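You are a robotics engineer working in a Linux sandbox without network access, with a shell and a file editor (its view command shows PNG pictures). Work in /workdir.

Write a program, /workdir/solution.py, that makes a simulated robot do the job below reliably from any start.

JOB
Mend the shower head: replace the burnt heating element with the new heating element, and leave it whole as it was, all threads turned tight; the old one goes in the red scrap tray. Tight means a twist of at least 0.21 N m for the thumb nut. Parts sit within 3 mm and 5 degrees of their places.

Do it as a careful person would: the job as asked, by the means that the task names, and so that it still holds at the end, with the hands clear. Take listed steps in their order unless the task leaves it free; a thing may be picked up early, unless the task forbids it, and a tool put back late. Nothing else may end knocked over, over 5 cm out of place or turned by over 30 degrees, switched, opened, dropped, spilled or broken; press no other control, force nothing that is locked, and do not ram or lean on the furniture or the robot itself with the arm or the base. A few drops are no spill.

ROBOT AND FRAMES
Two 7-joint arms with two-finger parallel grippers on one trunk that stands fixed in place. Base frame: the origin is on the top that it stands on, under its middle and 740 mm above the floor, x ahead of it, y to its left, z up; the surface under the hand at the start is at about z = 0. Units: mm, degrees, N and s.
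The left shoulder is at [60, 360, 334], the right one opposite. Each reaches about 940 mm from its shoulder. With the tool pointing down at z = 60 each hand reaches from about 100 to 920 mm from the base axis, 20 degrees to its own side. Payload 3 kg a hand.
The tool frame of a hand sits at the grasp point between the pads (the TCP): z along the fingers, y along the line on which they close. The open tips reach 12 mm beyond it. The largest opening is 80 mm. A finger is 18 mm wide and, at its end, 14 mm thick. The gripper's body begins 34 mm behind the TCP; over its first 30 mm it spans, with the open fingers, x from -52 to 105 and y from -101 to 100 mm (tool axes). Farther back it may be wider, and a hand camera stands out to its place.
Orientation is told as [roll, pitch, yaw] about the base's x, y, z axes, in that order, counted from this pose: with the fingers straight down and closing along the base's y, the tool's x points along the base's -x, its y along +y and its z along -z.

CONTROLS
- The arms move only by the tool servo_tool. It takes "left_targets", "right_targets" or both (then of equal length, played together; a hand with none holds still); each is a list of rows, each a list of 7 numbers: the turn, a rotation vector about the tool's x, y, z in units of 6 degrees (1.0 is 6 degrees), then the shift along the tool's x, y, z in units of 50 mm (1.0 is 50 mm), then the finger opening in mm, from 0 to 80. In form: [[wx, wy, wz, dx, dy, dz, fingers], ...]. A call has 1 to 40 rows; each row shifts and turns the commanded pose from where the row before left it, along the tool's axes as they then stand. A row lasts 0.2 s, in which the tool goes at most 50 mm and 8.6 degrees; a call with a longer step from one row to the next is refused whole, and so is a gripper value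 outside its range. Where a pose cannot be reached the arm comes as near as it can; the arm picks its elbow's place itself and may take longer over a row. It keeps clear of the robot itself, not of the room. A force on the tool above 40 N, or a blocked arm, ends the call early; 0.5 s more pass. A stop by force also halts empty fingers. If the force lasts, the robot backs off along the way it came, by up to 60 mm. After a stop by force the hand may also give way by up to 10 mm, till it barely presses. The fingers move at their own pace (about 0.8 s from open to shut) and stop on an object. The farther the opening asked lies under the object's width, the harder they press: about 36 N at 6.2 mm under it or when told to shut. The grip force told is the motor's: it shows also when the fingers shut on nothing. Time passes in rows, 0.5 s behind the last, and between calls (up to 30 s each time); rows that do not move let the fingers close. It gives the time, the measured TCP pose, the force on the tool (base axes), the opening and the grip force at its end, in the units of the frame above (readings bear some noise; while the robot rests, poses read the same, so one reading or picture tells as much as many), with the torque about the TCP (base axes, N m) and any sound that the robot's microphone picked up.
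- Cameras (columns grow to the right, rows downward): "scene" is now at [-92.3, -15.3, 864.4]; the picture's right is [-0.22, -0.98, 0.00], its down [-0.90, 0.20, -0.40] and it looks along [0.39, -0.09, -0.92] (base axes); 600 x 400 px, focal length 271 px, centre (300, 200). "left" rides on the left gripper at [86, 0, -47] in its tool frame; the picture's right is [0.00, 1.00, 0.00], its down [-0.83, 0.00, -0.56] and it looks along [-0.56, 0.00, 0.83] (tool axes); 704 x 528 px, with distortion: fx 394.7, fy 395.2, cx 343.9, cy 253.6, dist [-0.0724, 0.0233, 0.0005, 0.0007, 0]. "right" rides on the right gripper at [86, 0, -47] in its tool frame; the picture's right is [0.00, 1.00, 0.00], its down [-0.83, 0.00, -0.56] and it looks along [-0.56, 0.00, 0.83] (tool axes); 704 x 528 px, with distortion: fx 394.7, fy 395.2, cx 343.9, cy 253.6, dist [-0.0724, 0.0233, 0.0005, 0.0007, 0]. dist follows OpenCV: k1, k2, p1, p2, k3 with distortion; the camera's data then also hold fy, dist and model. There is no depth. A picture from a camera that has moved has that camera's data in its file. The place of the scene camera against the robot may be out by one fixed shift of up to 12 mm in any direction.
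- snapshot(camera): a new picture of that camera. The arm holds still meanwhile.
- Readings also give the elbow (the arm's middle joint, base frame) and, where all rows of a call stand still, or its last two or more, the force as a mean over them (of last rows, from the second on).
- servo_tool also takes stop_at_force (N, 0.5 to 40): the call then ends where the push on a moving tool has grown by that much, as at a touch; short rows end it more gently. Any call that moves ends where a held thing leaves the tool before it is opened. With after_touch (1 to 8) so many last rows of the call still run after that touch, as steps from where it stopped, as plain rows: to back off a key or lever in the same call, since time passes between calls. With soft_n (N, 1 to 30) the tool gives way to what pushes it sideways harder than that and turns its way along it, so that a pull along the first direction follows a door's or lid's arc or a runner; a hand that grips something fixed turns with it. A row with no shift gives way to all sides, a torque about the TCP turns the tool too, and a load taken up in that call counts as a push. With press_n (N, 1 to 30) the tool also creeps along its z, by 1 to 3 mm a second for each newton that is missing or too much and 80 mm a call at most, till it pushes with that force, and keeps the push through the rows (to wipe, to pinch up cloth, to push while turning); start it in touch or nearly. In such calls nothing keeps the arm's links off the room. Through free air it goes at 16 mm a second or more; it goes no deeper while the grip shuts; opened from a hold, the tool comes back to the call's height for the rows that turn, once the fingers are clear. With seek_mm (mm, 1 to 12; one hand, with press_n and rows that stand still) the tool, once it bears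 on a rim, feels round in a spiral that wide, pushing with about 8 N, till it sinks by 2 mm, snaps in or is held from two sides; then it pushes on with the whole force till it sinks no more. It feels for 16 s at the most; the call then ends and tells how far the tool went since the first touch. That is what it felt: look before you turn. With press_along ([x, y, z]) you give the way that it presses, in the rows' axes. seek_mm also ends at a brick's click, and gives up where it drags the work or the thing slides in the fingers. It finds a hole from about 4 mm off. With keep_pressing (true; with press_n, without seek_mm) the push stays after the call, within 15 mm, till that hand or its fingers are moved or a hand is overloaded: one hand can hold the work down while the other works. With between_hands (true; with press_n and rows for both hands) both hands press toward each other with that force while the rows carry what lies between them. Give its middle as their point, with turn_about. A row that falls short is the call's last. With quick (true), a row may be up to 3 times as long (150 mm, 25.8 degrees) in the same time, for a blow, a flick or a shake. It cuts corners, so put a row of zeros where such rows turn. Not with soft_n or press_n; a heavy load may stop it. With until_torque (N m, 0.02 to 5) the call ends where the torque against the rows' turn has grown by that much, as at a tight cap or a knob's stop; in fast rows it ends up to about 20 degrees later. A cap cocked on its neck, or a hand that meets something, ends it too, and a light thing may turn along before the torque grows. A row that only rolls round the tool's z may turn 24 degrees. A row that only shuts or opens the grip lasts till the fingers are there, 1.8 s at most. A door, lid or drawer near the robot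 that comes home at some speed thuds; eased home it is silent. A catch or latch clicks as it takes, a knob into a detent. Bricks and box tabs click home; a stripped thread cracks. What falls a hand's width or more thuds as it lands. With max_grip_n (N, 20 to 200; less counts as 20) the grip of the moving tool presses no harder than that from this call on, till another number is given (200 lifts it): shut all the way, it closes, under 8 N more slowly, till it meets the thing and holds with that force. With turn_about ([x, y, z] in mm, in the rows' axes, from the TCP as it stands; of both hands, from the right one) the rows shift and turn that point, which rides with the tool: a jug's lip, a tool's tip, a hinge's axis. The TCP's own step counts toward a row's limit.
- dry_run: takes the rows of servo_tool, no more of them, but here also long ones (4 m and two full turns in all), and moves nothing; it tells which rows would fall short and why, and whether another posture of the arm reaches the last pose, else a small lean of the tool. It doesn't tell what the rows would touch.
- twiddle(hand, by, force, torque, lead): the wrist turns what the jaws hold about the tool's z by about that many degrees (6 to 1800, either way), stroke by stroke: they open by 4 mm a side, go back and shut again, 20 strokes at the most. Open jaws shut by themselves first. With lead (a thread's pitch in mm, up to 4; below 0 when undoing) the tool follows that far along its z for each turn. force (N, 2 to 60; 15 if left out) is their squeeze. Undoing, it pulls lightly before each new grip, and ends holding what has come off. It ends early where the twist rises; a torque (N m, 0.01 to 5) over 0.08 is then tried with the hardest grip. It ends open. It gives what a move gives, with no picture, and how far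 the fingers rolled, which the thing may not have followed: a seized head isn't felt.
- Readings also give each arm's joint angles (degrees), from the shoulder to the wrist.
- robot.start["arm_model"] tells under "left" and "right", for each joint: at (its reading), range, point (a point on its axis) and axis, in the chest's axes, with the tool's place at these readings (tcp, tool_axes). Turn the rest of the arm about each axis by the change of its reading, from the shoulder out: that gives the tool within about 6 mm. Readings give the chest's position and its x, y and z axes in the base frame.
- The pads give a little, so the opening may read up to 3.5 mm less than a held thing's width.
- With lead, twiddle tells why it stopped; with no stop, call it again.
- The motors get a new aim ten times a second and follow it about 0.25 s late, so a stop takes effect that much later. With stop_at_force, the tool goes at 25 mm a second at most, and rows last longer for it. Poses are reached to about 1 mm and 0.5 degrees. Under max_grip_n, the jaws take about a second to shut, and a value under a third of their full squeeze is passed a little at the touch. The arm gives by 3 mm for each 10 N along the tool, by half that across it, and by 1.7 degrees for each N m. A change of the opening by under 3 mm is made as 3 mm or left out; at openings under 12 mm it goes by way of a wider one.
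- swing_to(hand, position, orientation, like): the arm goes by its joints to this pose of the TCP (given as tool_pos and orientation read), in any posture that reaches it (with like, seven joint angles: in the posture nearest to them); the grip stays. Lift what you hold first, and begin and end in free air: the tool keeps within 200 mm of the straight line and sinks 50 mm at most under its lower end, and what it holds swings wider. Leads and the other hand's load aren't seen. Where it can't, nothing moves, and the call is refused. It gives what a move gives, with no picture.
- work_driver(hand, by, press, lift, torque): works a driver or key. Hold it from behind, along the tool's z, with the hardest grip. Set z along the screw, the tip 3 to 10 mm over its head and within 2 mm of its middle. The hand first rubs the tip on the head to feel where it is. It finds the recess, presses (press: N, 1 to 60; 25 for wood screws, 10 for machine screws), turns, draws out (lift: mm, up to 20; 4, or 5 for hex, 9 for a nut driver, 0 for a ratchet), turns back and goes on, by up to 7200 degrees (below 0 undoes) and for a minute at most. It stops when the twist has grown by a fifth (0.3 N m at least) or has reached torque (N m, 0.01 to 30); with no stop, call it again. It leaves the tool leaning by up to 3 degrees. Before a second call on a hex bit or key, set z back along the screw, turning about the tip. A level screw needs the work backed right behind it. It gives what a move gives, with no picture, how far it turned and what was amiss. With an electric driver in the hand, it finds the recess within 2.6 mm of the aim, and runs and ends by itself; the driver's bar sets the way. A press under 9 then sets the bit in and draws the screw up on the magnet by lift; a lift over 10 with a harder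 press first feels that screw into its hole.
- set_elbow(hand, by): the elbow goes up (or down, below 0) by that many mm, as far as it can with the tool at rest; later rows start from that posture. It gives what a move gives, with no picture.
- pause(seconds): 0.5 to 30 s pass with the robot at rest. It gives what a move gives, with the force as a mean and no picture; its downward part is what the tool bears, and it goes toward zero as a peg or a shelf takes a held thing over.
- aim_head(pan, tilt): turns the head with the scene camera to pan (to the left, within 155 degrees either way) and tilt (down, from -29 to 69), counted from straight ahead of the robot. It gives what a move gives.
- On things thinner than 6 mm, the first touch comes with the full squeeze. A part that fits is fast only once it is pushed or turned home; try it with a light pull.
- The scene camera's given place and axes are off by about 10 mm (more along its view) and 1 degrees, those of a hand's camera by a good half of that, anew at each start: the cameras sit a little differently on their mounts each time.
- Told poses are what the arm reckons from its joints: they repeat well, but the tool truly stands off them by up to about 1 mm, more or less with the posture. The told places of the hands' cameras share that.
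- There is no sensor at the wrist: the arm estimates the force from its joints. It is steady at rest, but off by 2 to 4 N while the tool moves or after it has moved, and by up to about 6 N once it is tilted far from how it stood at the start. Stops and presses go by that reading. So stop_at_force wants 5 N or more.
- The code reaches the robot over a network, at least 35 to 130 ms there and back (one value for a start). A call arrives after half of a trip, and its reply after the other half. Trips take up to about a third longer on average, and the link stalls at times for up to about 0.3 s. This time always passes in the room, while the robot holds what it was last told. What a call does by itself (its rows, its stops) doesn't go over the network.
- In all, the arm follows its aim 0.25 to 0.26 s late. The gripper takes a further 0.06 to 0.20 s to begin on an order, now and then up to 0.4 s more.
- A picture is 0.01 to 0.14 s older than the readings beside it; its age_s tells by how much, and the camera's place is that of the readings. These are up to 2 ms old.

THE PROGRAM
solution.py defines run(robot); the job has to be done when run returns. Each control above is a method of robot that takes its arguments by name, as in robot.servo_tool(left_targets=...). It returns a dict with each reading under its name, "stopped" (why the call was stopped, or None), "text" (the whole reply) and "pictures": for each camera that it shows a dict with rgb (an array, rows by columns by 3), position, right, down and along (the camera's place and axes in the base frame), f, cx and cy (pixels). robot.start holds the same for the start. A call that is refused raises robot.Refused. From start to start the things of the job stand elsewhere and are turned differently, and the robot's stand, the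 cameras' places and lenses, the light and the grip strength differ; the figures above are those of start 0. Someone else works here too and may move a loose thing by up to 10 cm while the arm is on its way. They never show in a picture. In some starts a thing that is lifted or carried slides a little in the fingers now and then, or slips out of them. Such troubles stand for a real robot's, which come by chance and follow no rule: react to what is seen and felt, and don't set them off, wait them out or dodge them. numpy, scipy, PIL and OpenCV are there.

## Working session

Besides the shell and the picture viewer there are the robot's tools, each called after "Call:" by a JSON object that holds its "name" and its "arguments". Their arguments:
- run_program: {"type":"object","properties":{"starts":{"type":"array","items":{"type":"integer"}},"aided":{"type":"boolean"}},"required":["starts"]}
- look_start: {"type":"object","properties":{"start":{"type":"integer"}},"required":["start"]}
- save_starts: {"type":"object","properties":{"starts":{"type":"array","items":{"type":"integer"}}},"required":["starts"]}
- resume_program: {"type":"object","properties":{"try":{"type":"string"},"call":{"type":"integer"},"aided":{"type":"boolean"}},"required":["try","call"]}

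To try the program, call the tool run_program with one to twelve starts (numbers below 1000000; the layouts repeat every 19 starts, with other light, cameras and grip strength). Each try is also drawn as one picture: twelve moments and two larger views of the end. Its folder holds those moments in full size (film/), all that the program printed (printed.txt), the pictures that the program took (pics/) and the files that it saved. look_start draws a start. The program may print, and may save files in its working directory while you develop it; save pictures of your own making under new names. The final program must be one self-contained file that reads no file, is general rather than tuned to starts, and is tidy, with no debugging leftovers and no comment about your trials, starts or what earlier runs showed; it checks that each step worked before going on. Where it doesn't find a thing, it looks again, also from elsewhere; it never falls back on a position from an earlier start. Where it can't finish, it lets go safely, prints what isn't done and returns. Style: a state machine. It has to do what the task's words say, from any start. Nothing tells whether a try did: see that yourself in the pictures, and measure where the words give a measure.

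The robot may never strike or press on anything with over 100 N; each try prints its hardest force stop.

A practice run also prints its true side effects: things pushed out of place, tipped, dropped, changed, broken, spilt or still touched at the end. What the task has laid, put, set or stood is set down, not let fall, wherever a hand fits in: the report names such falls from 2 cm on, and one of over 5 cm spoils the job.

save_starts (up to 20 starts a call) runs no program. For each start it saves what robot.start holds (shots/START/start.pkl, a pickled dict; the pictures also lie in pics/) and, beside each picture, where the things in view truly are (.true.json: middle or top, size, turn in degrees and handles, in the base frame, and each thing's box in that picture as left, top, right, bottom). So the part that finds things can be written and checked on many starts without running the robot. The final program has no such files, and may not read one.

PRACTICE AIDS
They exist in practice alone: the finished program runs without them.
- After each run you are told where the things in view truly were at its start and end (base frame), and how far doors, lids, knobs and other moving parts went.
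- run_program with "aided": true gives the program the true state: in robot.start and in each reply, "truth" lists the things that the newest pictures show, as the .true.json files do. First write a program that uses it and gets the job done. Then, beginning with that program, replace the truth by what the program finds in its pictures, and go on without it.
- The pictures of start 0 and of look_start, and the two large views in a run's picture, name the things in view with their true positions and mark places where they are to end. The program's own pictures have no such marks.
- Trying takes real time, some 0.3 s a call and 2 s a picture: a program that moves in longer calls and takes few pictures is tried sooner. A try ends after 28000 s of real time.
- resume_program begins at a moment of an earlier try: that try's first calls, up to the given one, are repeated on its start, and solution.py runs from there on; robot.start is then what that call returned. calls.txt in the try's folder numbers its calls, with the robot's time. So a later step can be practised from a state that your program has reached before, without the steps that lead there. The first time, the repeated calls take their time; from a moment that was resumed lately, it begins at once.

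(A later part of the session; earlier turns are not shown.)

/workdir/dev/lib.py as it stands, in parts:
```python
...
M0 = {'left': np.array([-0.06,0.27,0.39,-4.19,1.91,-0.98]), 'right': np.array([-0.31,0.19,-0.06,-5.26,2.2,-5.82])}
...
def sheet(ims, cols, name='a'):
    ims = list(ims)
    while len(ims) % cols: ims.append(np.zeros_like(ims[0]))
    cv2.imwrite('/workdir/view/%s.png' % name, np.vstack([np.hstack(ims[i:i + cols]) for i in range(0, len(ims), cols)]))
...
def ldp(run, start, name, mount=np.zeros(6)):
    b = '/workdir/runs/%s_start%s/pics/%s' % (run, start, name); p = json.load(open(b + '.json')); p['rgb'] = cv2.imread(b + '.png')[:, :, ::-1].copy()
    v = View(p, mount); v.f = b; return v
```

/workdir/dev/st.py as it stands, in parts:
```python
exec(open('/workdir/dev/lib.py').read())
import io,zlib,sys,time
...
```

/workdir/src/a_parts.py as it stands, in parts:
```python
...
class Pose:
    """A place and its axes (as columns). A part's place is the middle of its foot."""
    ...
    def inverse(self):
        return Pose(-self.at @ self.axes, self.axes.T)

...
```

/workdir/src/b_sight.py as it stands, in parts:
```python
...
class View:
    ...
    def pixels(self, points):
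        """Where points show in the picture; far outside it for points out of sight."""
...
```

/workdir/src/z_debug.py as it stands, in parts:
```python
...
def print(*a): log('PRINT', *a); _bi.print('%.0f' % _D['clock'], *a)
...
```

```bash
cd /workdir; cmp solution.py dev/final_v2.py && echo same; ls runs | tail -14; ls runs/083_start134; ls runs/083_start134/pics | head -80 | tr '\n' ' '; echo; head -c 1500 runs/083_start134/calls.txt; echo; cat dev/lib.py; cat dev/nut.py; cat dev/audit.py
```

```text
same
081_start120
082_start120
083_start129
083_start130
083_start131
083_start132
083_start133
083_start134
083_start135
083_start136
083_start137
083_start138
083_start139
083_start140
calls.txt
film
film.png
pics
printed.txt
solution.py
000_left.json 000_left.png 000_right.json 000_right.png 000_scene.json 000_scene.png 009_scene.json 009_scene.png 013_left.json 013_left.png 016_left.json 016_left.png 020_left.json 020_left.png 023_left.json 023_left.png 031_right.json 031_right.png 034_right.json 034_right.png 038_right.json 038_right.png 041_right.json 041_right.png 047_scene.json 047_scene.png 066_right.json 066_right.png 073_scene.json 073_scene.png 152_right.json 152_right.png 159_scene.json 159_scene.png 175_right.json 175_right.png 181_scene.json 181_scene.png 197_left.json 197_left.png 203_scene.json 203_scene.png 219_left.json 219_left.png 225_scene.json 225_scene.png 240_scene.json 240_scene.png 241_scene.json 241_scene.png 244_right.json 244_right.png 250_right.json 250_right.png 264_right.json 264_right.png 270_scene.json 270_scene.png 301_right.json 301_right.png 314_right.json 314_right.png 321_scene.json 321_scene.png 324_right.json 324_right.png 339_right.json 339_right.png 345_scene.json 345_scene.png 348_left.json 348_left.png 355_left.json 355_left.png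 367_left.json 367_left.png 373_scene.json 373_scene.png 376_left.json 376_left.png 
1 1.1 s aim_head
2 1.2 s dry_run
3 3.0 s servo_tool
4 4.0 s swing_to
5 4.1 s dry_run
6 6.9 s servo_tool
7 8.0 s swing_to
8 8.1 s snapshot
9 8.4 s dry_run
10 14.0 s servo_tool
11 14.1 s snapshot
12 14.5 s dry_run
13 18.1 s servo_tool
14 18.2 s snapshot
15 18.4 s dry_run
16 21.2 s servo_tool
17 21.4 s snapshot
18 21.5 s dry_run
19 25.1 s servo_tool
20 25.2 s snapshot
21 25.4 s dry_run
22 28.4 s servo_tool
23 29.6 s swing_to
24 29.7 s dry_run
25 33.7 s servo_tool
26 33.8 s snapshot
27 34.4 s dry_run
28 38.0 s servo_tool
29 38.1 s snapshot
30 38.4 s dry_run
31 41.1 s servo_tool
32 41.3 s snapshot
33 41.5 s dry_run
34 45.1 s servo_tool
35 45.2 s snapshot
36 45.4 s dry_run
37 51.1 s servo_tool
38 56.5 s swing_to
39 56.6 s snapshot
40 59.5 s dry_run
41 64.3 s servo_tool
42 68.3 s servo_tool
43 70.1 s servo_tool
44 71.3 s servo_tool
45 73.1 s servo_tool
46 75.0 s servo_tool
47 77.5 s servo_tool
48 86.1 s servo_tool
49 87.5 s servo_tool
50 90.0 s servo_tool
51 91.0 s servo_tool
52 92.8 s servo_tool
53 93.0 s snapshot
54 93.6 s dry_run
55 95.4 s servo_tool
56 95.5 s dry_run
57 98.5 s servo_tool
58 99.3 s swing_to
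59 99.4 s snapshot
60 101.4 s dry_run
61 106.2 s servo_tool
62 110.2 s servo_tool
63 112.1 s servo_tool
64 113.8 s servo_tool
65 115.0 s servo_tool
66 118.1 s servo_tool
67 118.9 s servo_tool
68 120.1 s servo_tool
69 123.1 s servo_tool
70 124.1 s servo_tool
71 127.1 s servo_tool
72 127.9 s servo_tool
73 129.1 s servo_tool
74 132.2 s servo_tool
75 133.6 s servo_tool
76 136.7 s 
import glob, pickle, os, numpy as np, cv2
np.set_printoptions(suppress=True, linewidth=160, precision=2)
for f in sorted(glob.glob('/workdir/src/[a-y]_*.py')): exec(compile(open(f).read(), f, 'exec'))
def ld(f, mount=None):
    f = sorted(glob.glob(f))[0]; d = pickle.load(open(f, 'rb'))
    if d['pic']['rgb'].ndim < 3: d['pic']['rgb'] = cv2.imdecode(d['pic']['rgb'], 1)
    if mount is None: mount = d['mount'] if 'mount' in d else M0['left' if '_left_' in f else 'right']
    v = View(d['pic'], mount); v.T = {t['name']: t for t in d['truth'] or []}; v.rd = d['rd']; v.f = f; v.heads = d.get('heads')
    return v
M0 = {'left': np.array([-0.06,0.27,0.39,-4.19,1.91,-0.98]), 'right': np.array([-0.31,0.19,-0.06,-5.26,2.2,-5.82])}
def draw(v, items, size=380, pad=1.5, text=''):
    part, pose = items[0]
    c = v.pixels(pose(part.height / 2 * UP)); r = max(12, pad * max(part.radius, part.height/2) * v.focal[0] / np.linalg.norm(pose(part.height / 2 * UP) - v.camera.at))
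    s = size / (2 * r); A = np.array([[s, 0, size / 2 - s * c[0]], [0, s, size / 2 - s * c[1]]])
    im = cv2.warpAffine(np.ascontiguousarray(v.rgb[:, :, ::-1]), A, (size, size), flags=cv2.INTER_CUBIC)
    for k, (part, pose) in enumerate(items):
        for p in drawn_edges(v, part, pose)[1]:
            cv2.circle(im, tuple(int(a) for a in (A @ [p[0], p[1], 1]) * 4), 5, [(255, 0, 255), (0, 255, 255)][k % 2], -1, cv2.LINE_AA, 2)
    if v.rgb.shape[1] == 704: im = cv2.rotate(im, cv2.ROTATE_180)
    cv2.putText(im, text, (3, 14), 0, 0.45, (255, 255, 0))
    return im
def sheet(ims, cols, name='a'):
    ims = list(ims)
    while len(ims) % cols: ims.append(np.zeros_like(ims[0]))
    cv2.imwrite('/workdir/view/%s.png' % name, np.vstack([np.hstack(ims[i:i + cols]) for i in range(0, len(ims), cols)]))
import json
def ldp(run, start, name, mount=np.zeros(6)):
    b = '/workdir/runs/%s_start%s/pics/%s' % (run, start, name); p = json.load(open(b + '.json')); p['rgb'] = cv2.imread(b + '.png')[:, :, ::-1].copy()
    v = View(p, mount); v.f = b; return v
import glob,re,sys
for run in sys.argv[1:]:
  for d in sorted(glob.glob('/workdir/runs/%s_start*'%run),key=lambda d:int(d.split('start')[1])):
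    L=open(d+'/log.txt').read().split('\n')
    I=[k for k,l in enumerate(L) if ' SCREW ' in l]
    if not I: continue
    i=I[-1]; j=[k for k,l in enumerate(L) if (' LET_GO' in l or 'BACK_OFF' in l) and k>i][0]
    S=[l for l in L[i+1:j] if ' Tz ' in l]; g=[k for k,l in enumerate(S) if 'max_grip_n' in l][-1]
    tz=lambda l: float(l.split(' Tz ')[1].split()[0]); gap=lambda l: float(l.split(' gap ')[1].split()[0])
    strokes=''.join('s' if 'stopped' in l else '.' for l in S if 'until_torque' in l)
    print(d[-11:],strokes,'tightens',sum('max_grip_n' in l for l in S)-len(strokes),'z',S[-1].split(' p [')[1].split(']')[0].split(',')[2],'n',len(S)-g,' '.join('%.2f/%.1f'%(tz(l),gap(l)) for l in S[g:][-7:]))
import sys,re,glob,os,pickle
for run in sys.argv[1:]:
  for d in sorted(glob.glob('/workdir/runs/%s_start*'%run),key=lambda d:int(d.split('start')[1])):
    L=open(d+'/log.txt').read().split('\n'); out=[]; goal=None; state=None; tz=[]; ev=[]; last=''
    for i,l in enumerate(L):
        if '  move ' in l: goal='ROD' in l; name=l.split('  move ')[1].split(' ROD')[0]
        m=re.match(r'\s*[\d.]+ #\d+ ([A-Z_]{3,}) ',l)
        if m and m[1]!='PRINT':
            if state=='SCREW' and m[1]=='LET_GO': out.append('Tz%.2f'%(tz[-1]))
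            state=m[1]
        if ' Tz ' in l: tz.append(float(l.split(' Tz ')[1].split()[0])); last=l
        if ' snap my' in l: pic=l.split(' snap ')[1].strip()
        if state=='CHECK_RING' and ' best ' in l:
            at=[float(x) for x in re.search(r'\[(.*?)\]',l)[1].split()]; p=[float(x) for x in re.search(r'p \[(.*?)\]',last)[1].split(',')]
            out.append('(off %.1f)'%((at[0]-p[0])**2+(at[1]-p[1])**2)**.5)
        if state=='LET_GO' and goal and ' best ' in l:
            t=re.search(r'TRUE \[(.*?)\] foot (\S+) tilt (\S+)',l); out.append('%s/%s'%(t[2].replace('.0',''),t[3]) if t else '?')
            if 'with its' in name:
                r=[t for t in pickle.load(open(d+'/'+pic+'.pkl','rb'))['truth'] if t['name']=='seal ring']
                out.append('ring%d/%s'%(r[0]['foot_top_z'][0],r[0]['tilt']) if r else 'ring?')
        if 'heard: snap' in l and state in('PRESS','FIT'): out.append('snap')
        if 'crack' in l: ev.append('CRACK '+l[:8])
        if 'leant on' in l: ev.append('LEAN '+l[:8])
        if 'PRINT' in l and 'mended' not in l:
            nxt=next((x for x in L[i:] if ' best ' in x and 'TRUE' in x),'')
            ev.append('\n      %s [%s] at %s -> %s'%(l.split('PRINT')[1][:60]+l[:7],state,(re.search(r'p (\[.*?\])',last) or 'xx')[1],nxt.split('TRUE')[-1]))
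    print(os.path.basename(d),*out,*ev)
```

View /workdir/runs/083_start134/film.png

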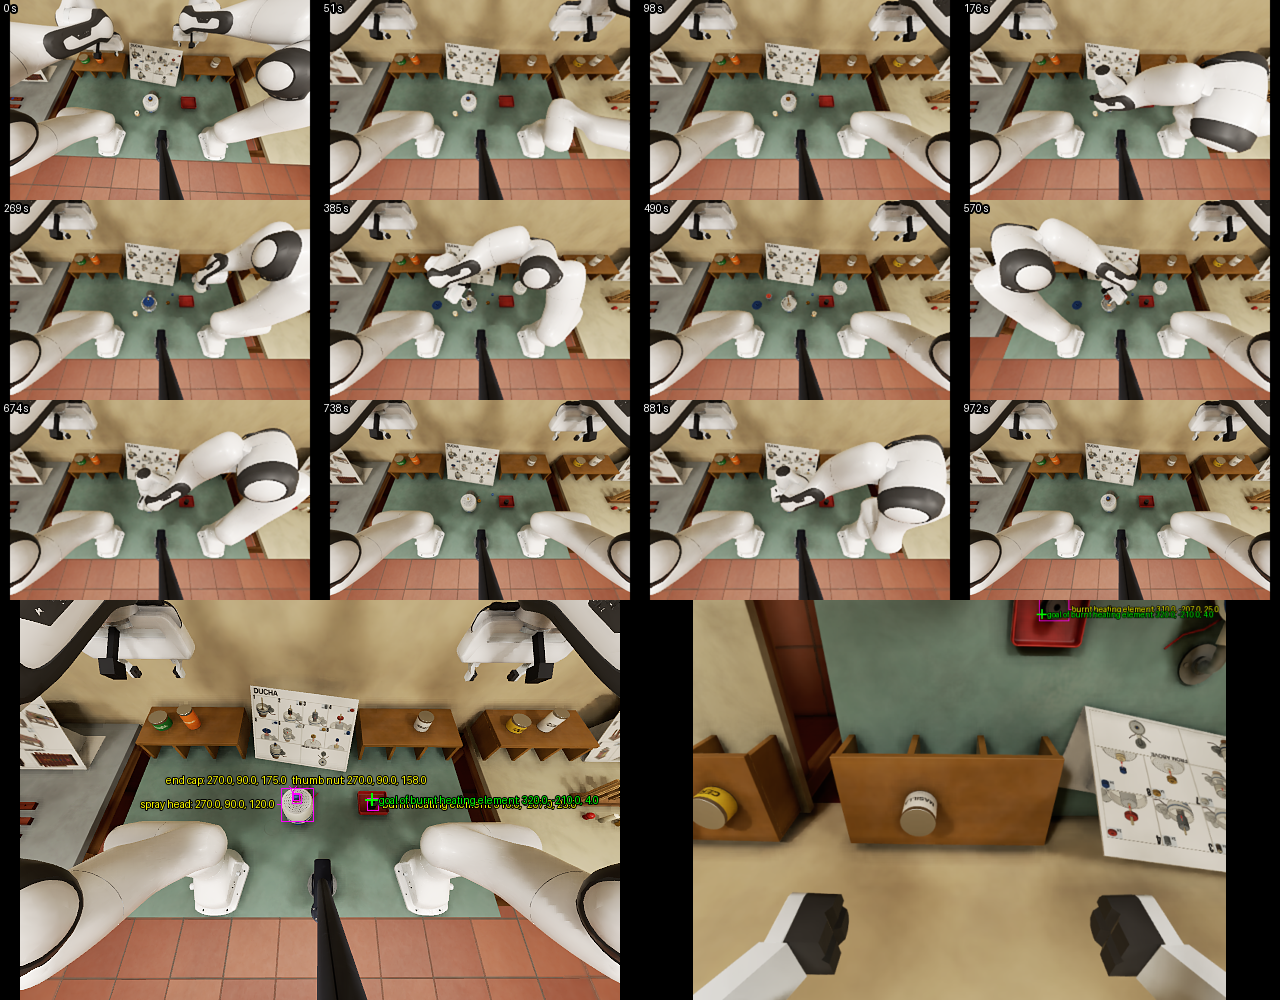

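```bash
cd /workdir; cat > dev/inner.py <<'E'
import sys; sys.path.insert(0,'/workdir/dev')
from lib import *
run=sys.argv[1]; heads=dict((int(a.split(':')[0]),[float(x) for x in a.split(':')[1].split(',')]) for a in sys.argv[2:])
rows=[]
for s,h in heads.items():
    names=sorted(os.path.basename(f)[:-4] for f in glob.glob('/workdir/runs/%s_start%d/pics/*.png'%(run,s)))
    got=[]
    for n,nx in zip(names,names[1:]):
        if 'scene' in n or 'scene' not in nx or int(n[:3])<60: continue
        v=ldp(run,s,n,M0[n.split('_')[1]])
        # tcp from the camera pose
        cam=Pose(np.array([86.,0,-47]),Rotation.from_matrix(np.array([[0,1,0],[-.83,0,-.56],[-.56,0,.83]]).T).as_matrix())
        tcp=(v.told@cam.inverse()).at
        if math.dist(tcp[:2],h)<10: got.append((n,v,tcp))
    print(s,[(n,int(t[2]-75)) for n,v,t in got])
    ims=[]
    for n,v,t in got[-7:]:
        c=v.pixels(np.array([*h,t[2]-75-8])); r=62*v.focal[0]/np.linalg.norm(np.array([*h,t[2]-83])-v.camera.at)
        if t[2]-75>160: r*=0.55
        size=170; k=size/(2*r); A=np.array([[k,0,size/2-k*c[0]],[0,k,size/2-k*c[1]]])
        im=cv2.rotate(cv2.warpAffine(np.ascontiguousarray(v.rgb[:,:,::-1]),A,(size,size),flags=cv2.INTER_AREA),cv2.ROTATE_180)
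        cv2.putText(im,'%d %s'%(s,n[:3]),(3,12),0,0.42,(255,255,0)); ims.append(im)
    while len(ims)<7: ims.append(np.zeros((170,170,3),np.uint8))
    rows+=ims
sheet(rows[:42],7,'a')
if len(rows)>42: sheet(rows[42:],7,'b')
E
python dev/inner.py 083 129:270,-110 130:220,-10 131:270,40 132:270,-10 133:270,40 134:270,90 135:220,40 136:220,40 137:270,40 138:220,40 139:270,-110 140:270,90; ls -la view/a.png view/b.png
```

```text
129 [('286_right', 98), ('312_right', 99), ('333_right', 138), ('357_left', 153), ('441_left', 168), ('465_left', 180)]
130 [('265_right', 99), ('291_left', 100), ('316_right', 136), ('341_left', 153), ('436_left', 168), ('465_left', 178)]
131 [('257_right', 97), ('283_left', 99), ('308_right', 137), ('332_left', 153), ('416_left', 168), ('436_left', 181)]
132 [('270_right', 97), ('295_left', 100), ('320_right', 137), ('342_left', 154), ('449_right', 167), ('472_right', 181)]
133 [('259_right', 98), ('283_left', 101), ('307_right', 138), ('348_left', 154), ('432_left', 168), ('587_right', 181)]
134 [('339_right', 98), ('367_left', 100), ('391_left', 138), ('413_right', 151), ('556_right', 167), ('577_right', 180)]
135 [('275_left', 100), ('302_left', 99), ('326_right', 136), ('348_left', 153), ('445_right', 167), ('472_right', 179)]
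136 [('273_right', 98), ('296_left', 100), ('323_right', 138), ('345_left', 152), ('428_right', 166), ('453_right', 176)]
137 [('290_right', 98), ('323_left', 99), ('348_right', 137), ('372_left', 153), ('471_left', 168), ('493_left', 180)]
138 [('271_right', 97), ('295_left', 100), ('320_left', 138), ('344_right', 157), ('418_right', 168), ('444_right', 179)]
139 [('273_left', 100), ('299_right', 100), ('324_right', 136), ('346_left', 153), ('420_left', 168), ('445_left', 166)]
140 [('312_left', 99), ('337_left', 100), ('362_left', 138), ('384_right', 152), ('468_right', 167), ('494_right', 181)]
-rw-r--r-- 1 agent agent 1774298 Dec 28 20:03 view/a.png
-rw-r--r-- 1 agent agent 1744469 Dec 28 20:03 view/b.png
```

View /workdir/view/a.png

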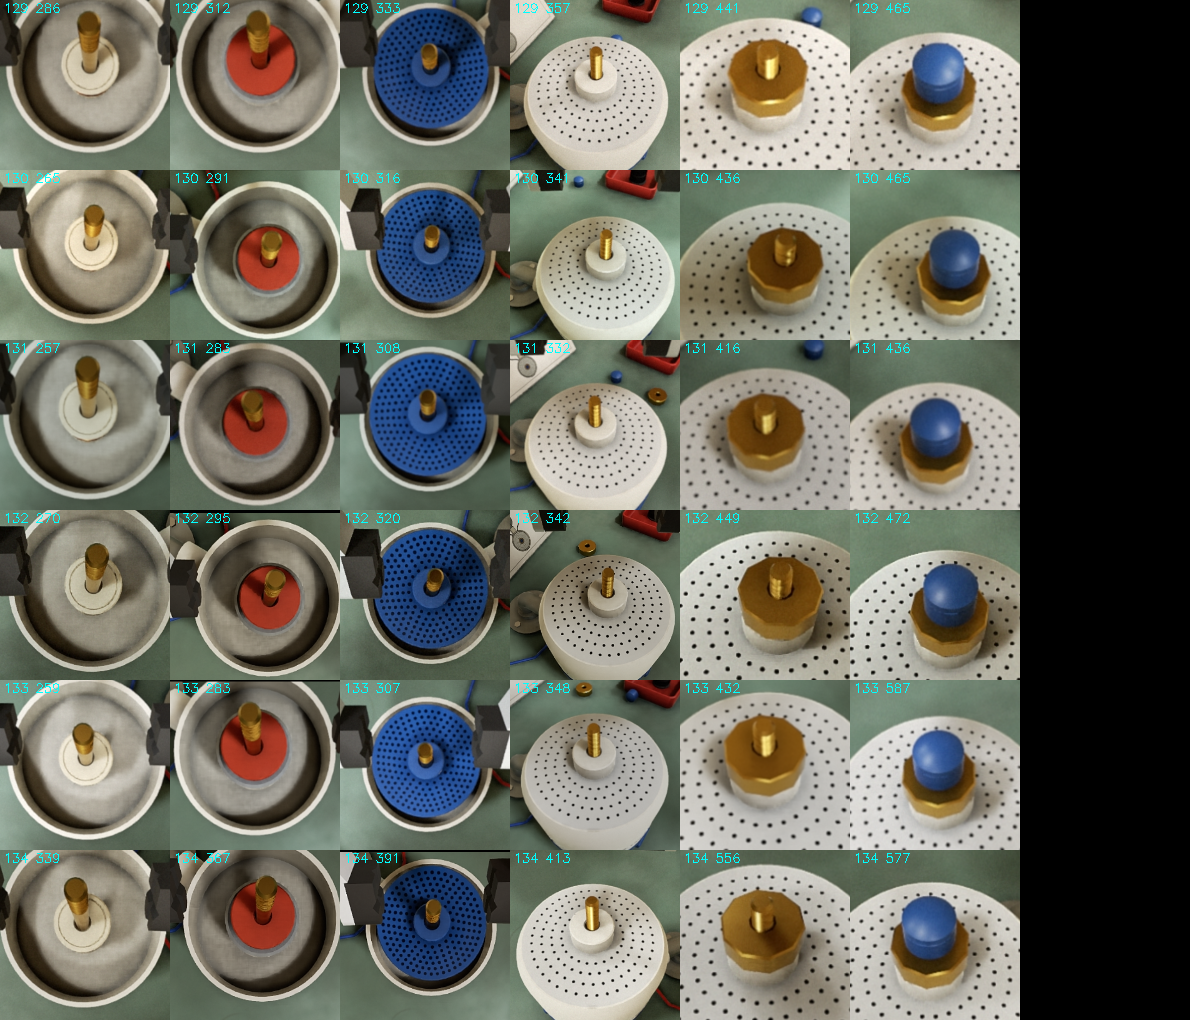

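View /workdir/view/b.png

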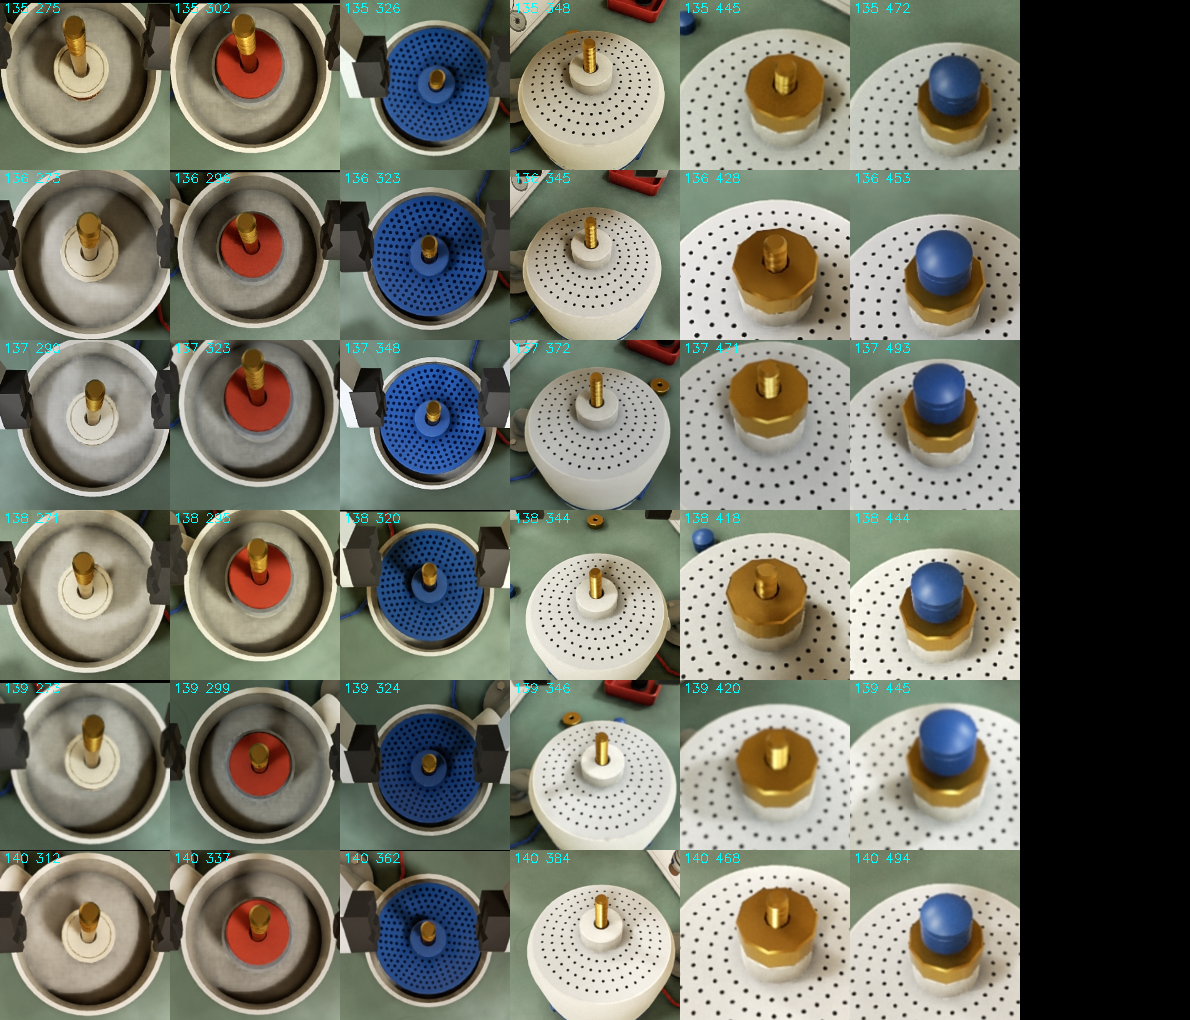

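```bash
cd /workdir; cat src/z_debug.py; cat dev/resume.py; cat dev/lg; ls runs/083_start134/pics/*.png | sed 's/.*\///' | tail -22 | tr '\n' ' '; echo; sed -n 368,450p runs/083_start134/calls.txt | awk '{printf "%s:%s:%s  ",$1,$2,substr($4,1,5)}'; echo; echo; tail -32 runs/083_start139/calls.txt | awk '{printf "%s:%s:%s  ",$1,$2,substr($4,1,5)}'; cat runs/083_start134/pics/413_right.json
```

```text
# ------------------------------------------------------------------ DEBUG (not part of the final file)
import pickle as _pk, builtins as _bi, traceback as _tb, io as _io, zlib as _zl, base64 as _b64, time as _tm
np.set_printoptions(suppress=True, linewidth=200, precision=1)
_LOG = open('log.txt', 'w')
_D = dict(clock=0.0, n=0, calls=0, truth={}, job=None, rd={}, saved={}, resume=None)
_PARTS = {p.name: p for p in (CAP, NUT, SPRAY, FILTER, RING, CHAMBER, CORE, BURNT, ELEMENT)}
def log(*a): _bi.print('%6.1f #%d' % (_D['clock'], _D['calls']), *a, file=_LOG, flush=True)
def print(*a): log('PRINT', *a); _bi.print('%.0f' % _D['clock'], *a)
class _Spy:
    def __init__(s, robot): s._r = robot; s.start = robot.start; s.Refused = robot.Refused
    def __getattr__(s, name):
        def call(**k):
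            _D['calls'] += 1
            try: rep = getattr(s._r, name)(**k)
            except s.Refused as e: log('REFUSED', name, str(e)[:200]); raise
            _D['clock'] = rep.get('clock', _D['clock'])
            extra = ' / '.join(l for l in rep['text'].split('\n') if not l.startswith(('left_', 'right_', 'clock', 'chest', 'head pan')) and 'joints allow' not in l and 'stops so far' not in l and 'as much as was asked' not in l)[:160]
            if name == 'servo_tool':
                h = 'left' if 'left_targets' in k else 'right'; _D['rd'] = {a: b for a, b in rep.items() if a not in ('pictures', 'text', 'truth')}
                opts = {a: b for a, b in k.items() if 'targets' not in a and a != 'press_along'}
                log('   ', h[0], len(k[h + '_targets']), opts or '', 'p', rep[h + '_tool_pos'], 'o', rep[h + '_orientation'], 'F', rep[h + '_wrist_force'], 'Tz', rep[h + '_ft_torque'][2], 'gap', rep[h + '_finger_gap'], extra)
            elif name == 'swing_to':
                h = k['hand']; log('    swing', h[0], rep[h + '_tool_pos'], rep[h + '_joint angles'], extra)
            elif name == 'dry_run':
                if 'every row is in reach' not in rep['text']: log('    dry', list(k)[0][0], extra)
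            elif name == 'snapshot':
                _D['n'] += 1; cam = k['camera']; job = _D['job']
                t = rep.get('truth') or []
                if isinstance(t, dict): t = t.get('things', t)
                _D['truth'] = {x['name']: x for x in t}
                mount = job.scene_mount if cam == 'scene' else job.arms[cam == 'right'].mount
                pic = dict(rep['pictures'][cam]); pic['rgb'] = cv2.imencode('.png', np.asarray(pic['rgb']))[1]
                name_ = 'my%03d_%s_%s_%s' % (_D['n'], cam, _D.get('state'), job.move.part.name.replace(' ', '-') if job.move else '')
                _pk.dump(dict(pic=pic, truth=t, rd=_D['rd'], mount=np.array(mount), heads=[a.head for a in job.arms]), open(name_ + '.pkl', 'wb'))
                log('    snap', name_)
            return rep
        return call
def _true(part):
    t = _D['truth'].get({ELEMENT: 'heating element', CORE: 'heating chamber'}.get(part, part.name))
    return t and 'TRUE %s foot %s tilt %s' % (t['centre'], t['foot_top_z'][0], t['tilt'])
class _P(_pk.Pickler):
    def persistent_id(s, o):
        if isinstance(o, Part): return ('part', o.name)
        if isinstance(o, _Spy): return ('robot',)
        if isinstance(o, Enum): return ('enum', type(o).__name__, o.name)
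        if isinstance(o, type) and globals().get(o.__name__) is o and o.__module__ == __name__: return ('cls', o.__name__)
        if isinstance(o, Bench): return ('bench',)
        if isinstance(o, dict) and 'text' in o: return ('reply', {a: b for a, b in o.items() if a not in ('pictures', 'truth', 'text')})
def _save(job, name):
    b = _io.BytesIO(); _P(b, 4).dump(job)
    with open('states.pk', 'ab') as f:
        if job.world and _D.get('bench') is not job.world.bench:
            _D['bench'] = job.world.bench; _pk.dump(('bench', 0, _zl.compress(_pk.dumps(job.world.bench.__dict__))), f)
        _pk.dump((name, _D['calls'], b.getvalue()), f)
def _load(robot, blob):
    name, calls, data, bench = _pk.loads(_b64.b64decode(blob))
    class U(_pk.Unpickler):
        def persistent_load(s, i):
            if i[0] == 'part': return _PARTS[i[1]]
            if i[0] == 'robot': return robot
            if i[0] == 'enum': return globals()[i[1]][i[2]]
            if i[0] == 'cls': return globals()[i[1]]
            if i[0] == 'reply': return dict(i[1], text='')
            b = Bench.__new__(Bench); b.__dict__.update(_pk.loads(_zl.decompress(bench))); return b
    _D['calls'] = calls
    return U(_io.BytesIO(data)).load(), State[name.upper()]
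def _state(name):
    f = getattr(Job, name)
    def g(self):
        if _D['resume']:
            s, _D['resume'] = _D['resume'], None
            return s
        _D['state'] = name; _D['job'] = self; log(name.upper(), self.move.part.name if self.move else '')
        _save(self, name); t0 = _tm.process_time()
        nxt = f(self)
        if name == 'choose' and nxt is State.APPROACH:
            m = self.move; log('  move', m.part.name, m.goal.name, m.arm.side, m.grasp.at, m.arm.polar(m.grasp)[4:], '->', m.release.at, m.arm.polar(m.release)[4:], 'cost %d cpu %.1f' % (m.cost, _tm.process_time() - t0))
        if name == 'calibrate': log('  cal', self.rough_head, [(a.mount.round(2).tolist(), a.head) for a in self.arms])
        return nxt
    setattr(Job, name, g)
for _s in State:
    if _s is not State.END: _state(_s.name.lower())
def _spy(name, fmt):
    f = globals()[name]
    def g(*a, **k):
        out = f(*a, **k); log('  ', name, fmt(a, out)); return out
    globals()[name] = g

_best = best_of
def best_of(sightings, *a):
    S = list(sightings); part = S and max(S, key=lambda s: s.score).part; shown = []
    for s in sorted(S, key=lambda s: -s.score):
        if len(shown) < 2 and all(math.dist(s.pose.at, o.pose.at) > 3 for o in shown): shown.append(s)
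    log('   best', part and part.name[-12:], ' | '.join('%s lean %.0f %.2f' % (s.pose(s.part.middle), s.pose.lean, s.score) for s in shown), part and _true(part))
    return _best(S, *a)
_BLOB = None
def run(robot):
    try:
        if _BLOB:
            job, _D['resume'] = _load(_Spy(robot), _BLOB); job.run()
        else: Job(_Spy(robot)).run()
    except Exception: print(_tb.format_exc()[-900:])
#!/usr/bin/env python
# resume.py RUN START [clock-or-state-index]: without index lists states; with call number builds solution.py resuming there
import sys, pickle, base64, os
f = open('/workdir/runs/%s_start%s/states.pk' % tuple(sys.argv[1:3]), 'rb'); S = []; bench = None
try:
    while True:
        n, c, d = pickle.load(f)
        if n == 'bench': bench = d
        else: S.append((n, c, d, bench))
except EOFError: pass
if len(sys.argv) < 4: print(' '.join('%s:%d' % s[:2] for s in S)); sys.exit()
s = [s for s in S if s[1] == int(sys.argv[3])][0]
open('/tmp/blob.py', 'w').write('_BLOB = %r\n' % base64.b64encode(pickle.dumps(s)) + (open(sys.argv[4]).read() if len(sys.argv) > 4 else ''))
print('resume at', s[:2]); os.system('/workdir/build.sh /tmp/blob.py')
#!/bin/sh
# lg run start from to : log lines between two clock times
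awk -v a=$3 -v b=$4 '$1+0>=a && $1+0<=b' /workdir/runs/$1_start$2/log.txt | grep -v "snap my" | sed -e 's/heating chamber with its seal ring/core/; s/new heating element/element/; s/stop_at_force/saf/; s/the commanded pose is now the measured one//; s/  */ /g; s/, /,/g' | cut -c1-${5:-210}
391_left.png 397_scene.png 400_right.png 413_right.png 417_scene.png 420_right.png 433_scene.png 434_scene.png 437_left.png 443_right.png 453_scene.png 454_scene.png 457_left.png 463_right.png 476_right.png 482_scene.png 485_right.png 556_right.png 561_scene.png 564_right.png 577_right.png 581_scene.png 
368:674.9:servo  369:676.7:servo  370:676.8:snaps  371:677.7:dry_r  372:681.7:servo  373:682.6:swing  374:682.7:snaps  375:683.0:dry_r  376:687.8:servo  377:687.9:snaps  378:692.2:servo  379:694.0:servo  380:695.0:servo  381:696.8:servo  382:697.5:dry_r  383:699.5:servo  384:700.7:servo  385:700.8:dry_r  386:702.8:servo  387:702.9:dry_r  388:706.1:servo  389:707.0:swing  390:707.1:snaps  391:707.3:snaps  392:707.5:dry_r  393:711.6:servo  394:711.7:snaps  395:712.0:dry_r  396:715.8:servo  397:716.6:swing  398:716.8:dry_r  399:721.9:servo  400:722.0:snaps  401:726.2:servo  402:728.0:servo  403:729.4:servo  404:730.6:servo  405:730.7:dry_r  406:733.0:servo  407:733.2:dry_r  408:736.4:servo  409:737.3:swing  410:737.4:snaps  411:737.6:snaps  412:738.0:dry_r  413:742.0:servo  414:742.1:snaps  415:742.5:dry_r  416:746.3:servo  417:747.1:swing  418:748.3:dry_r  419:753.5:servo  420:753.6:snaps  421:757.9:servo  422:759.7:servo  423:760.9:servo  424:762.8:servo  425:765.6:servo  426:768.6:servo  427:777.2:servo  428:778.6:servo  429:781.3:servo  430:782.3:servo  431:784.1:servo  432:784.2:snaps  433:784.6:dry_r  434:786.2:servo  435:786.4:dry_r  436:791.6:servo  437:792.7:swing  438:792.9:snaps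  439:793.2:dry_r  440:800.2:servo  441:800.3:snaps  442:804.6:servo  443:806.4:servo  444:807.6:servo  445:809.4:servo  446:812.2:servo  447:814.4:servo  448:815.9:servo  449:818.0:servo  450:823.7:servo  

374:721.1:servo  375:722.1:servo  376:723.9:servo  377:724.0:snaps  378:724.2:dry_r  379:728.4:servo  380:731.1:swing  381:731.2:snaps  382:731.5:dry_r  383:739.3:servo  384:739.4:snaps  385:743.9:servo  386:745.7:servo  387:746.8:servo  388:748.6:servo  389:751.4:servo  390:753.6:servo  391:755.0:servo  392:758.1:servo  393:759.5:servo  394:762.4:servo  395:763.1:servo  396:766.8:servo  397:767.5:servo  398:772.5:servo  399:774.1:servo  400:775.9:servo  401:776.0:snaps  402:777.7:dry_r  403:781.9:servo  404:782.7:swing  405:782.8:snaps  {"position": [233.9, 13.8, 273.4], "right": [-0.9086, 0.4177, 0.0035], "down": [0.347, 0.75, 0.5631], "along": [0.2325, 0.5129, -0.8263], "f": 394.7, "cx": 343.9, "cy": 253.6, "fy": 395.2, "dist": [-0.0724, 0.0233, 0.0005, 0.0007, 0], "model": "radial", "age_s": 0.036}
```

```bash
cd /workdir; python - <<'E'
import cv2,numpy as np
ims=[]
for n in ['400_right','413_right','420_right','437_left','443_right','457_left']:
    im=cv2.imread('runs/083_start134/pics/%s.png'%n); im=cv2.resize(cv2.rotate(im,cv2.ROTATE_180),(400,300),interpolation=cv2.INTER_AREA); cv2.putText(im,n,(3,14),0,.5,(255,255,0)); ims.append(im)
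cv2.imwrite('view/a.png',np.vstack([np.hstack(ims[:3]),np.hstack(ims[3:])]))
E
grep -n snapshot runs/083_start134/calls.txt | awk -F'[: ]' '{printf "%s ",$2}'; echo; ls runs/083_start134/pics/*.png | sed 's/.*\///; s/.png//' | tr '\n' ' '
```

```text
8 11 14 17 20 26 29 32 35 39 53 59 125 131 145 151 165 171 185 191 205 206 209 215 227 233 264 276 282 285 299 305 308 315 326 332 335 349 355 358 370 374 377 390 391 394 400 410 411 414 420 432 438 441 510 514 517 530 534 
000_left 000_right 000_scene 009_scene 013_left 016_left 020_left 023_left 031_right 034_right 038_right 041_right 047_scene 066_right 073_scene 152_right 159_scene 175_right 181_scene 197_left 203_scene 219_left 225_scene 240_scene 241_scene 244_right 250_right 264_right 270_scene 301_right 314_right 321_scene 324_right 339_right 345_scene 348_left 355_left 367_left 373_scene 376_left 391_left 397_scene 400_right 413_right 417_scene 420_right 433_scene 434_scene 437_left 443_right 453_scene 454_scene 457_left 463_right 476_right 482_scene 485_right 556_right 561_scene 564_right 577_right 581_scene 
```

View /workdir/view/a.png

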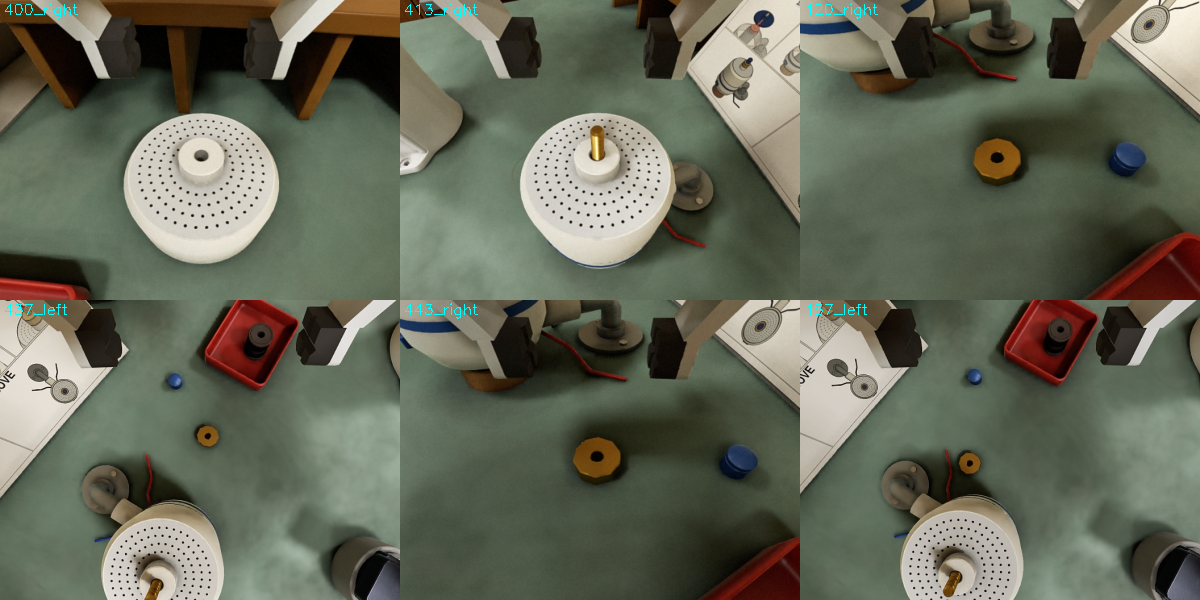

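```bash
cd /workdir; for d in runs/0[5-8]*; do [ -f $d/log.txt ] && grep -H -c "passed its limit" $d/log.txt | grep -v ":0"; done; for s in 121 124; do echo == $s; grep -n -B7 -A4 "passed its limit" runs/079_start$s/log.txt | grep -v PRINT | sed -e 's/  */ /g; s/, /,/g' | cut -c1-220; done
```

```text
runs/055_start8/log.txt:2
runs/059_start40/log.txt:1
runs/059_start48/log.txt:1
runs/061_start58/log.txt:1
runs/061_start71/log.txt:2
runs/068_start81/log.txt:2
runs/070_start97/log.txt:1
runs/079_start121/log.txt:1
runs/079_start124/log.txt:1
== 121
409- 565.5 #330 r 1 {'max_grip_n': 200} p [449.1,-339.8,63.8] o [0.1,-0.1,3.0] F [1.5,-0.5,0.5] Tz 0.07 gap 27.4 
410- 565.5 #330 CARRY spray head
411- 567.3 #331 r 6 p [448.4,-340.0,76.5] o [0.0,-0.1,2.9] F [1.8,-0.8,-3.0] Tz -0.03 gap 27.4 
412- 570.3 #332 r 12 p [449.0,-340.4,297.6] o [0.0,-0.1,2.9] F [1.2,0.6,-0.1] Tz -0.07 gap 27.4 
413- 574.5 #333 r 18 p [270.0,90.5,297.3] o [0.0,-0.2,64.9] F [3.3,-0.6,-1.7] Tz -0.06 gap 27.4 
414- 574.5 #333 FIT spray head
415- 576.4 #334 r 7 p [270.5,91.1,250.6] o [0.0,-0.2,64.8] F [1.8,0.2,-0.4] Tz 0.11 gap 27.4 
416: 582.9 #335 r 40 {'stop_at_force': 6.0} p [270.4,90.9,194.8] o [0.0,-0.2,64.8] F [-0.2,-2.2,-0.1] Tz 0.01 gap 27.4 stopped in row 30 (right hand): the force on the tool passed its limit at 40 N (the readings are from
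417- 587.8 #336 r 3 {'press_n': 8,'seek_mm': 4} p [269.9,90.1,152.6] o [0.0,-0.3,64.9] F [-0.8,-0.5,-0.6] Tz 0.07 gap 27.4 the right tool went since the first touch: [-0.6,-0.5,-41.9] / stopped in row 3 (right hand): it 
418- 589.1 #337 r 4 p [269.9,90.0,154.4] o [0.0,-0.3,64.9] F [0.7,-0.7,-1.2] Tz 0.05 gap 27.4 
419- 590.6 #338 r 6 {'stop_at_force': 6.0} p [270.0,90.1,152.5] o [0.0,-0.3,64.9] F [0.0,-0.1,-1.5] Tz 0.06 gap 27.4 
420- 590.6 #338 LET_GO spray head
== 124
367- 532.0 #282 l 6 p [429.7,359.2,76.3] o [0.0,0.0,0.1] F [-0.2,0.0,-2.0] Tz -0.11 gap 28.7 
368- 534.8 #283 l 11 p [429.5,359.0,254.6] o [0.0,0.0,0.1] F [-1.3,0.7,-1.4] Tz -0.12 gap 28.7 
369- 538.1 #284 l 13 p [268.7,40.4,254.6] o [0.1,0.0,-57.2] F [-2.5,0.9,-0.9] Tz -0.11 gap 28.7 
370- 538.1 #284 FIT spray head
371- 539.5 #285 l 4 p [268.8,40.2,250.6] o [0.1,0.0,-57.1] F [-1.9,0.1,1.3] Tz 0.01 gap 28.7 
372- 548.1 #286 l 40 {'stop_at_force': 6.0} p [269.1,39.8,170.4] o [0.2,0.0,-57.1] F [-0.5,-1.2,0.5] Tz 0.07 gap 28.7 
373- 549.4 #287 l 14 {'stop_at_force': 6.0} p [268.9,39.8,168.8] o [0.2,0.0,-57.1] F [-0.6,-0.3,2.0] Tz 0.05 gap 28.7 
374: 552.1 #288 l 3 {'press_n': 8,'seek_mm': 4} p [269.5,40.8,152.2] o [0.1,0.0,-57.1] F [-2.0,-2.3,-1.2] Tz 0.12 gap 28.7 the left tool went since the first touch: [0.5,1.0,-16.4] / stopped in row 3 (left hand): the for
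375- 553.4 #289 l 4 p [269.6,40.0,154.1] o [0.1,0.0,-57.1] F [-1.3,-2.2,-1.1] Tz 0.03 gap 28.7 
376- 554.6 #290 l 6 {'stop_at_force': 6.0} p [269.7,40.0,152.2] o [0.1,0.0,-57.1] F [-1.1,-1.5,-0.5] Tz 0.08 gap 28.7 
377- 554.6 #290 LET_GO spray head
378- 555.5 #291 l 1 p [269.7,40.0,152.2] o [0.1,0.0,-57.1] F [-0.8,-2.4,-0.8] Tz 0.05 gap 44.7 
```

```bash
cd /workdir; cat > solution.py <<'E'
def run(robot):
    s = robot.start
    print({k: v for k, v in s.items() if k.startswith('right_') or k in ('stopped', 'clock')})
    r = robot.snapshot(camera='right')
    print([(t['name'], t['centre'], t['tilt']) for t in r.get('truth') or [] if 'nut' in t['name'] or 'cap' in t['name']])
    for i in range(5):
        r = robot.servo_tool(right_targets=[[0, 0, 0, 0, 0, -0.05, 0]])
        print(r['right_tool_pos'], r['right_wrist_force'], r['right_finger_gap'], r['right_grasp_force'], r['stopped'])
    r = robot.snapshot(camera='right')
    print([(t['name'], t['centre'], t['tilt']) for t in r.get('truth') or [] if 'nut' in t['name'] or 'cap' in t['name']])
E
```

```text
(no output)
```

Call:
{"name": "resume_program", "arguments": {"try": "083_start134", "call": 381, "aided": true}}

```text
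start 134: the program ran to its end; ended at 701 s after 7 calls; force stops 1, the hardest at 40 N; side effects: none; picture: runs/084_start134/film.png
truly, at the start (base frame, mm): heating element middle [209.0, 197.0, 21.0], turned 29.0 degrees; spray head middle [270.0, 90.0, 120.0], turned -90.0 degrees; thumb nut middle [270.0, 90.0, 158.0], turned -90.0 degrees; end cap middle [270.0, 90.0, 175.0], turned -90.0 degrees; scrap top [320.0, -210.0, 4.0], turned -90.0 degrees; shower leaflet middle [610.0, 81.0, 133.0], turned -100.0 degrees; putty tin middle [640.0, -430.0, 146.0], turned -90.0 degrees; washer tin middle [640.0, 550.0, 159.0], turned -90.0 degrees; red scrap tray middle [320.0, -210.0, 14.0], turned -90.0 degrees
truly, at the end (base frame, mm): spray head middle [270.0, 90.0, 120.0], turned -93.0 degrees; thumb nut middle [304.0, -54.0, 6.0], turned 40.0 degrees; end cap middle [388.0, -101.0, 9.0], turned -117.0 degrees; red scrap tray middle [320.0, -210.0, 14.0], turned -90.0 degrees; shower leaflet middle [610.0, 81.0, 133.0], turned -100.0 degrees
{'stopped': 'stopped in row 6 (right hand): the force on the tool passed its limit at 40 N (the readings are from after the stop); the commanded pose is now the measured one', 'clock': 696.8, 'right_tool_pos': [310.3, -57.2, 24.5], 'right_orientation': [0.2, -0.3, 60.4], 'right_wrist_force': [0.2, 0.5, 1.6], 'right_ft_torque': [-0.12, 0.01, -0.11], 'right_finger_gap': 25.5, 'right_grasp_force': 0.0, 'right_joint angles': [35.9, 20.1, 8.9, 153.8, -24.5, 6.8, 8.1], 'right_elbow': [202.0, -240.8, 603.2]}
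[('thumb nut', [304.0, -54.0, 6.0], 0), ('end cap', [388.0, -101.0, 9.0], 0)]
[310.3, -57.8, 27.0] [-0.2, 1.0, 2.0] 0.0 26.8 None
[310.2, -57.4, 29.6] [-1.2, 0.4, 1.4] 0.0 27.8 None
[310.2, -57.5, 31.5] [-0.8, 0.8, 0.9] 0.0 26.8 None
[310.3, -57.7, 35.0] [0.1, 0.1, 0.1] 0.0 27.3 None
[310.4, -57.7, 37.3] [-0.1, 1.4, 0.5] 0.0 27.5 None
[('thumb nut', [304.0, -54.0, 6.0], 0), ('end cap', [388.0, -101.0, 9.0], 0)]
```

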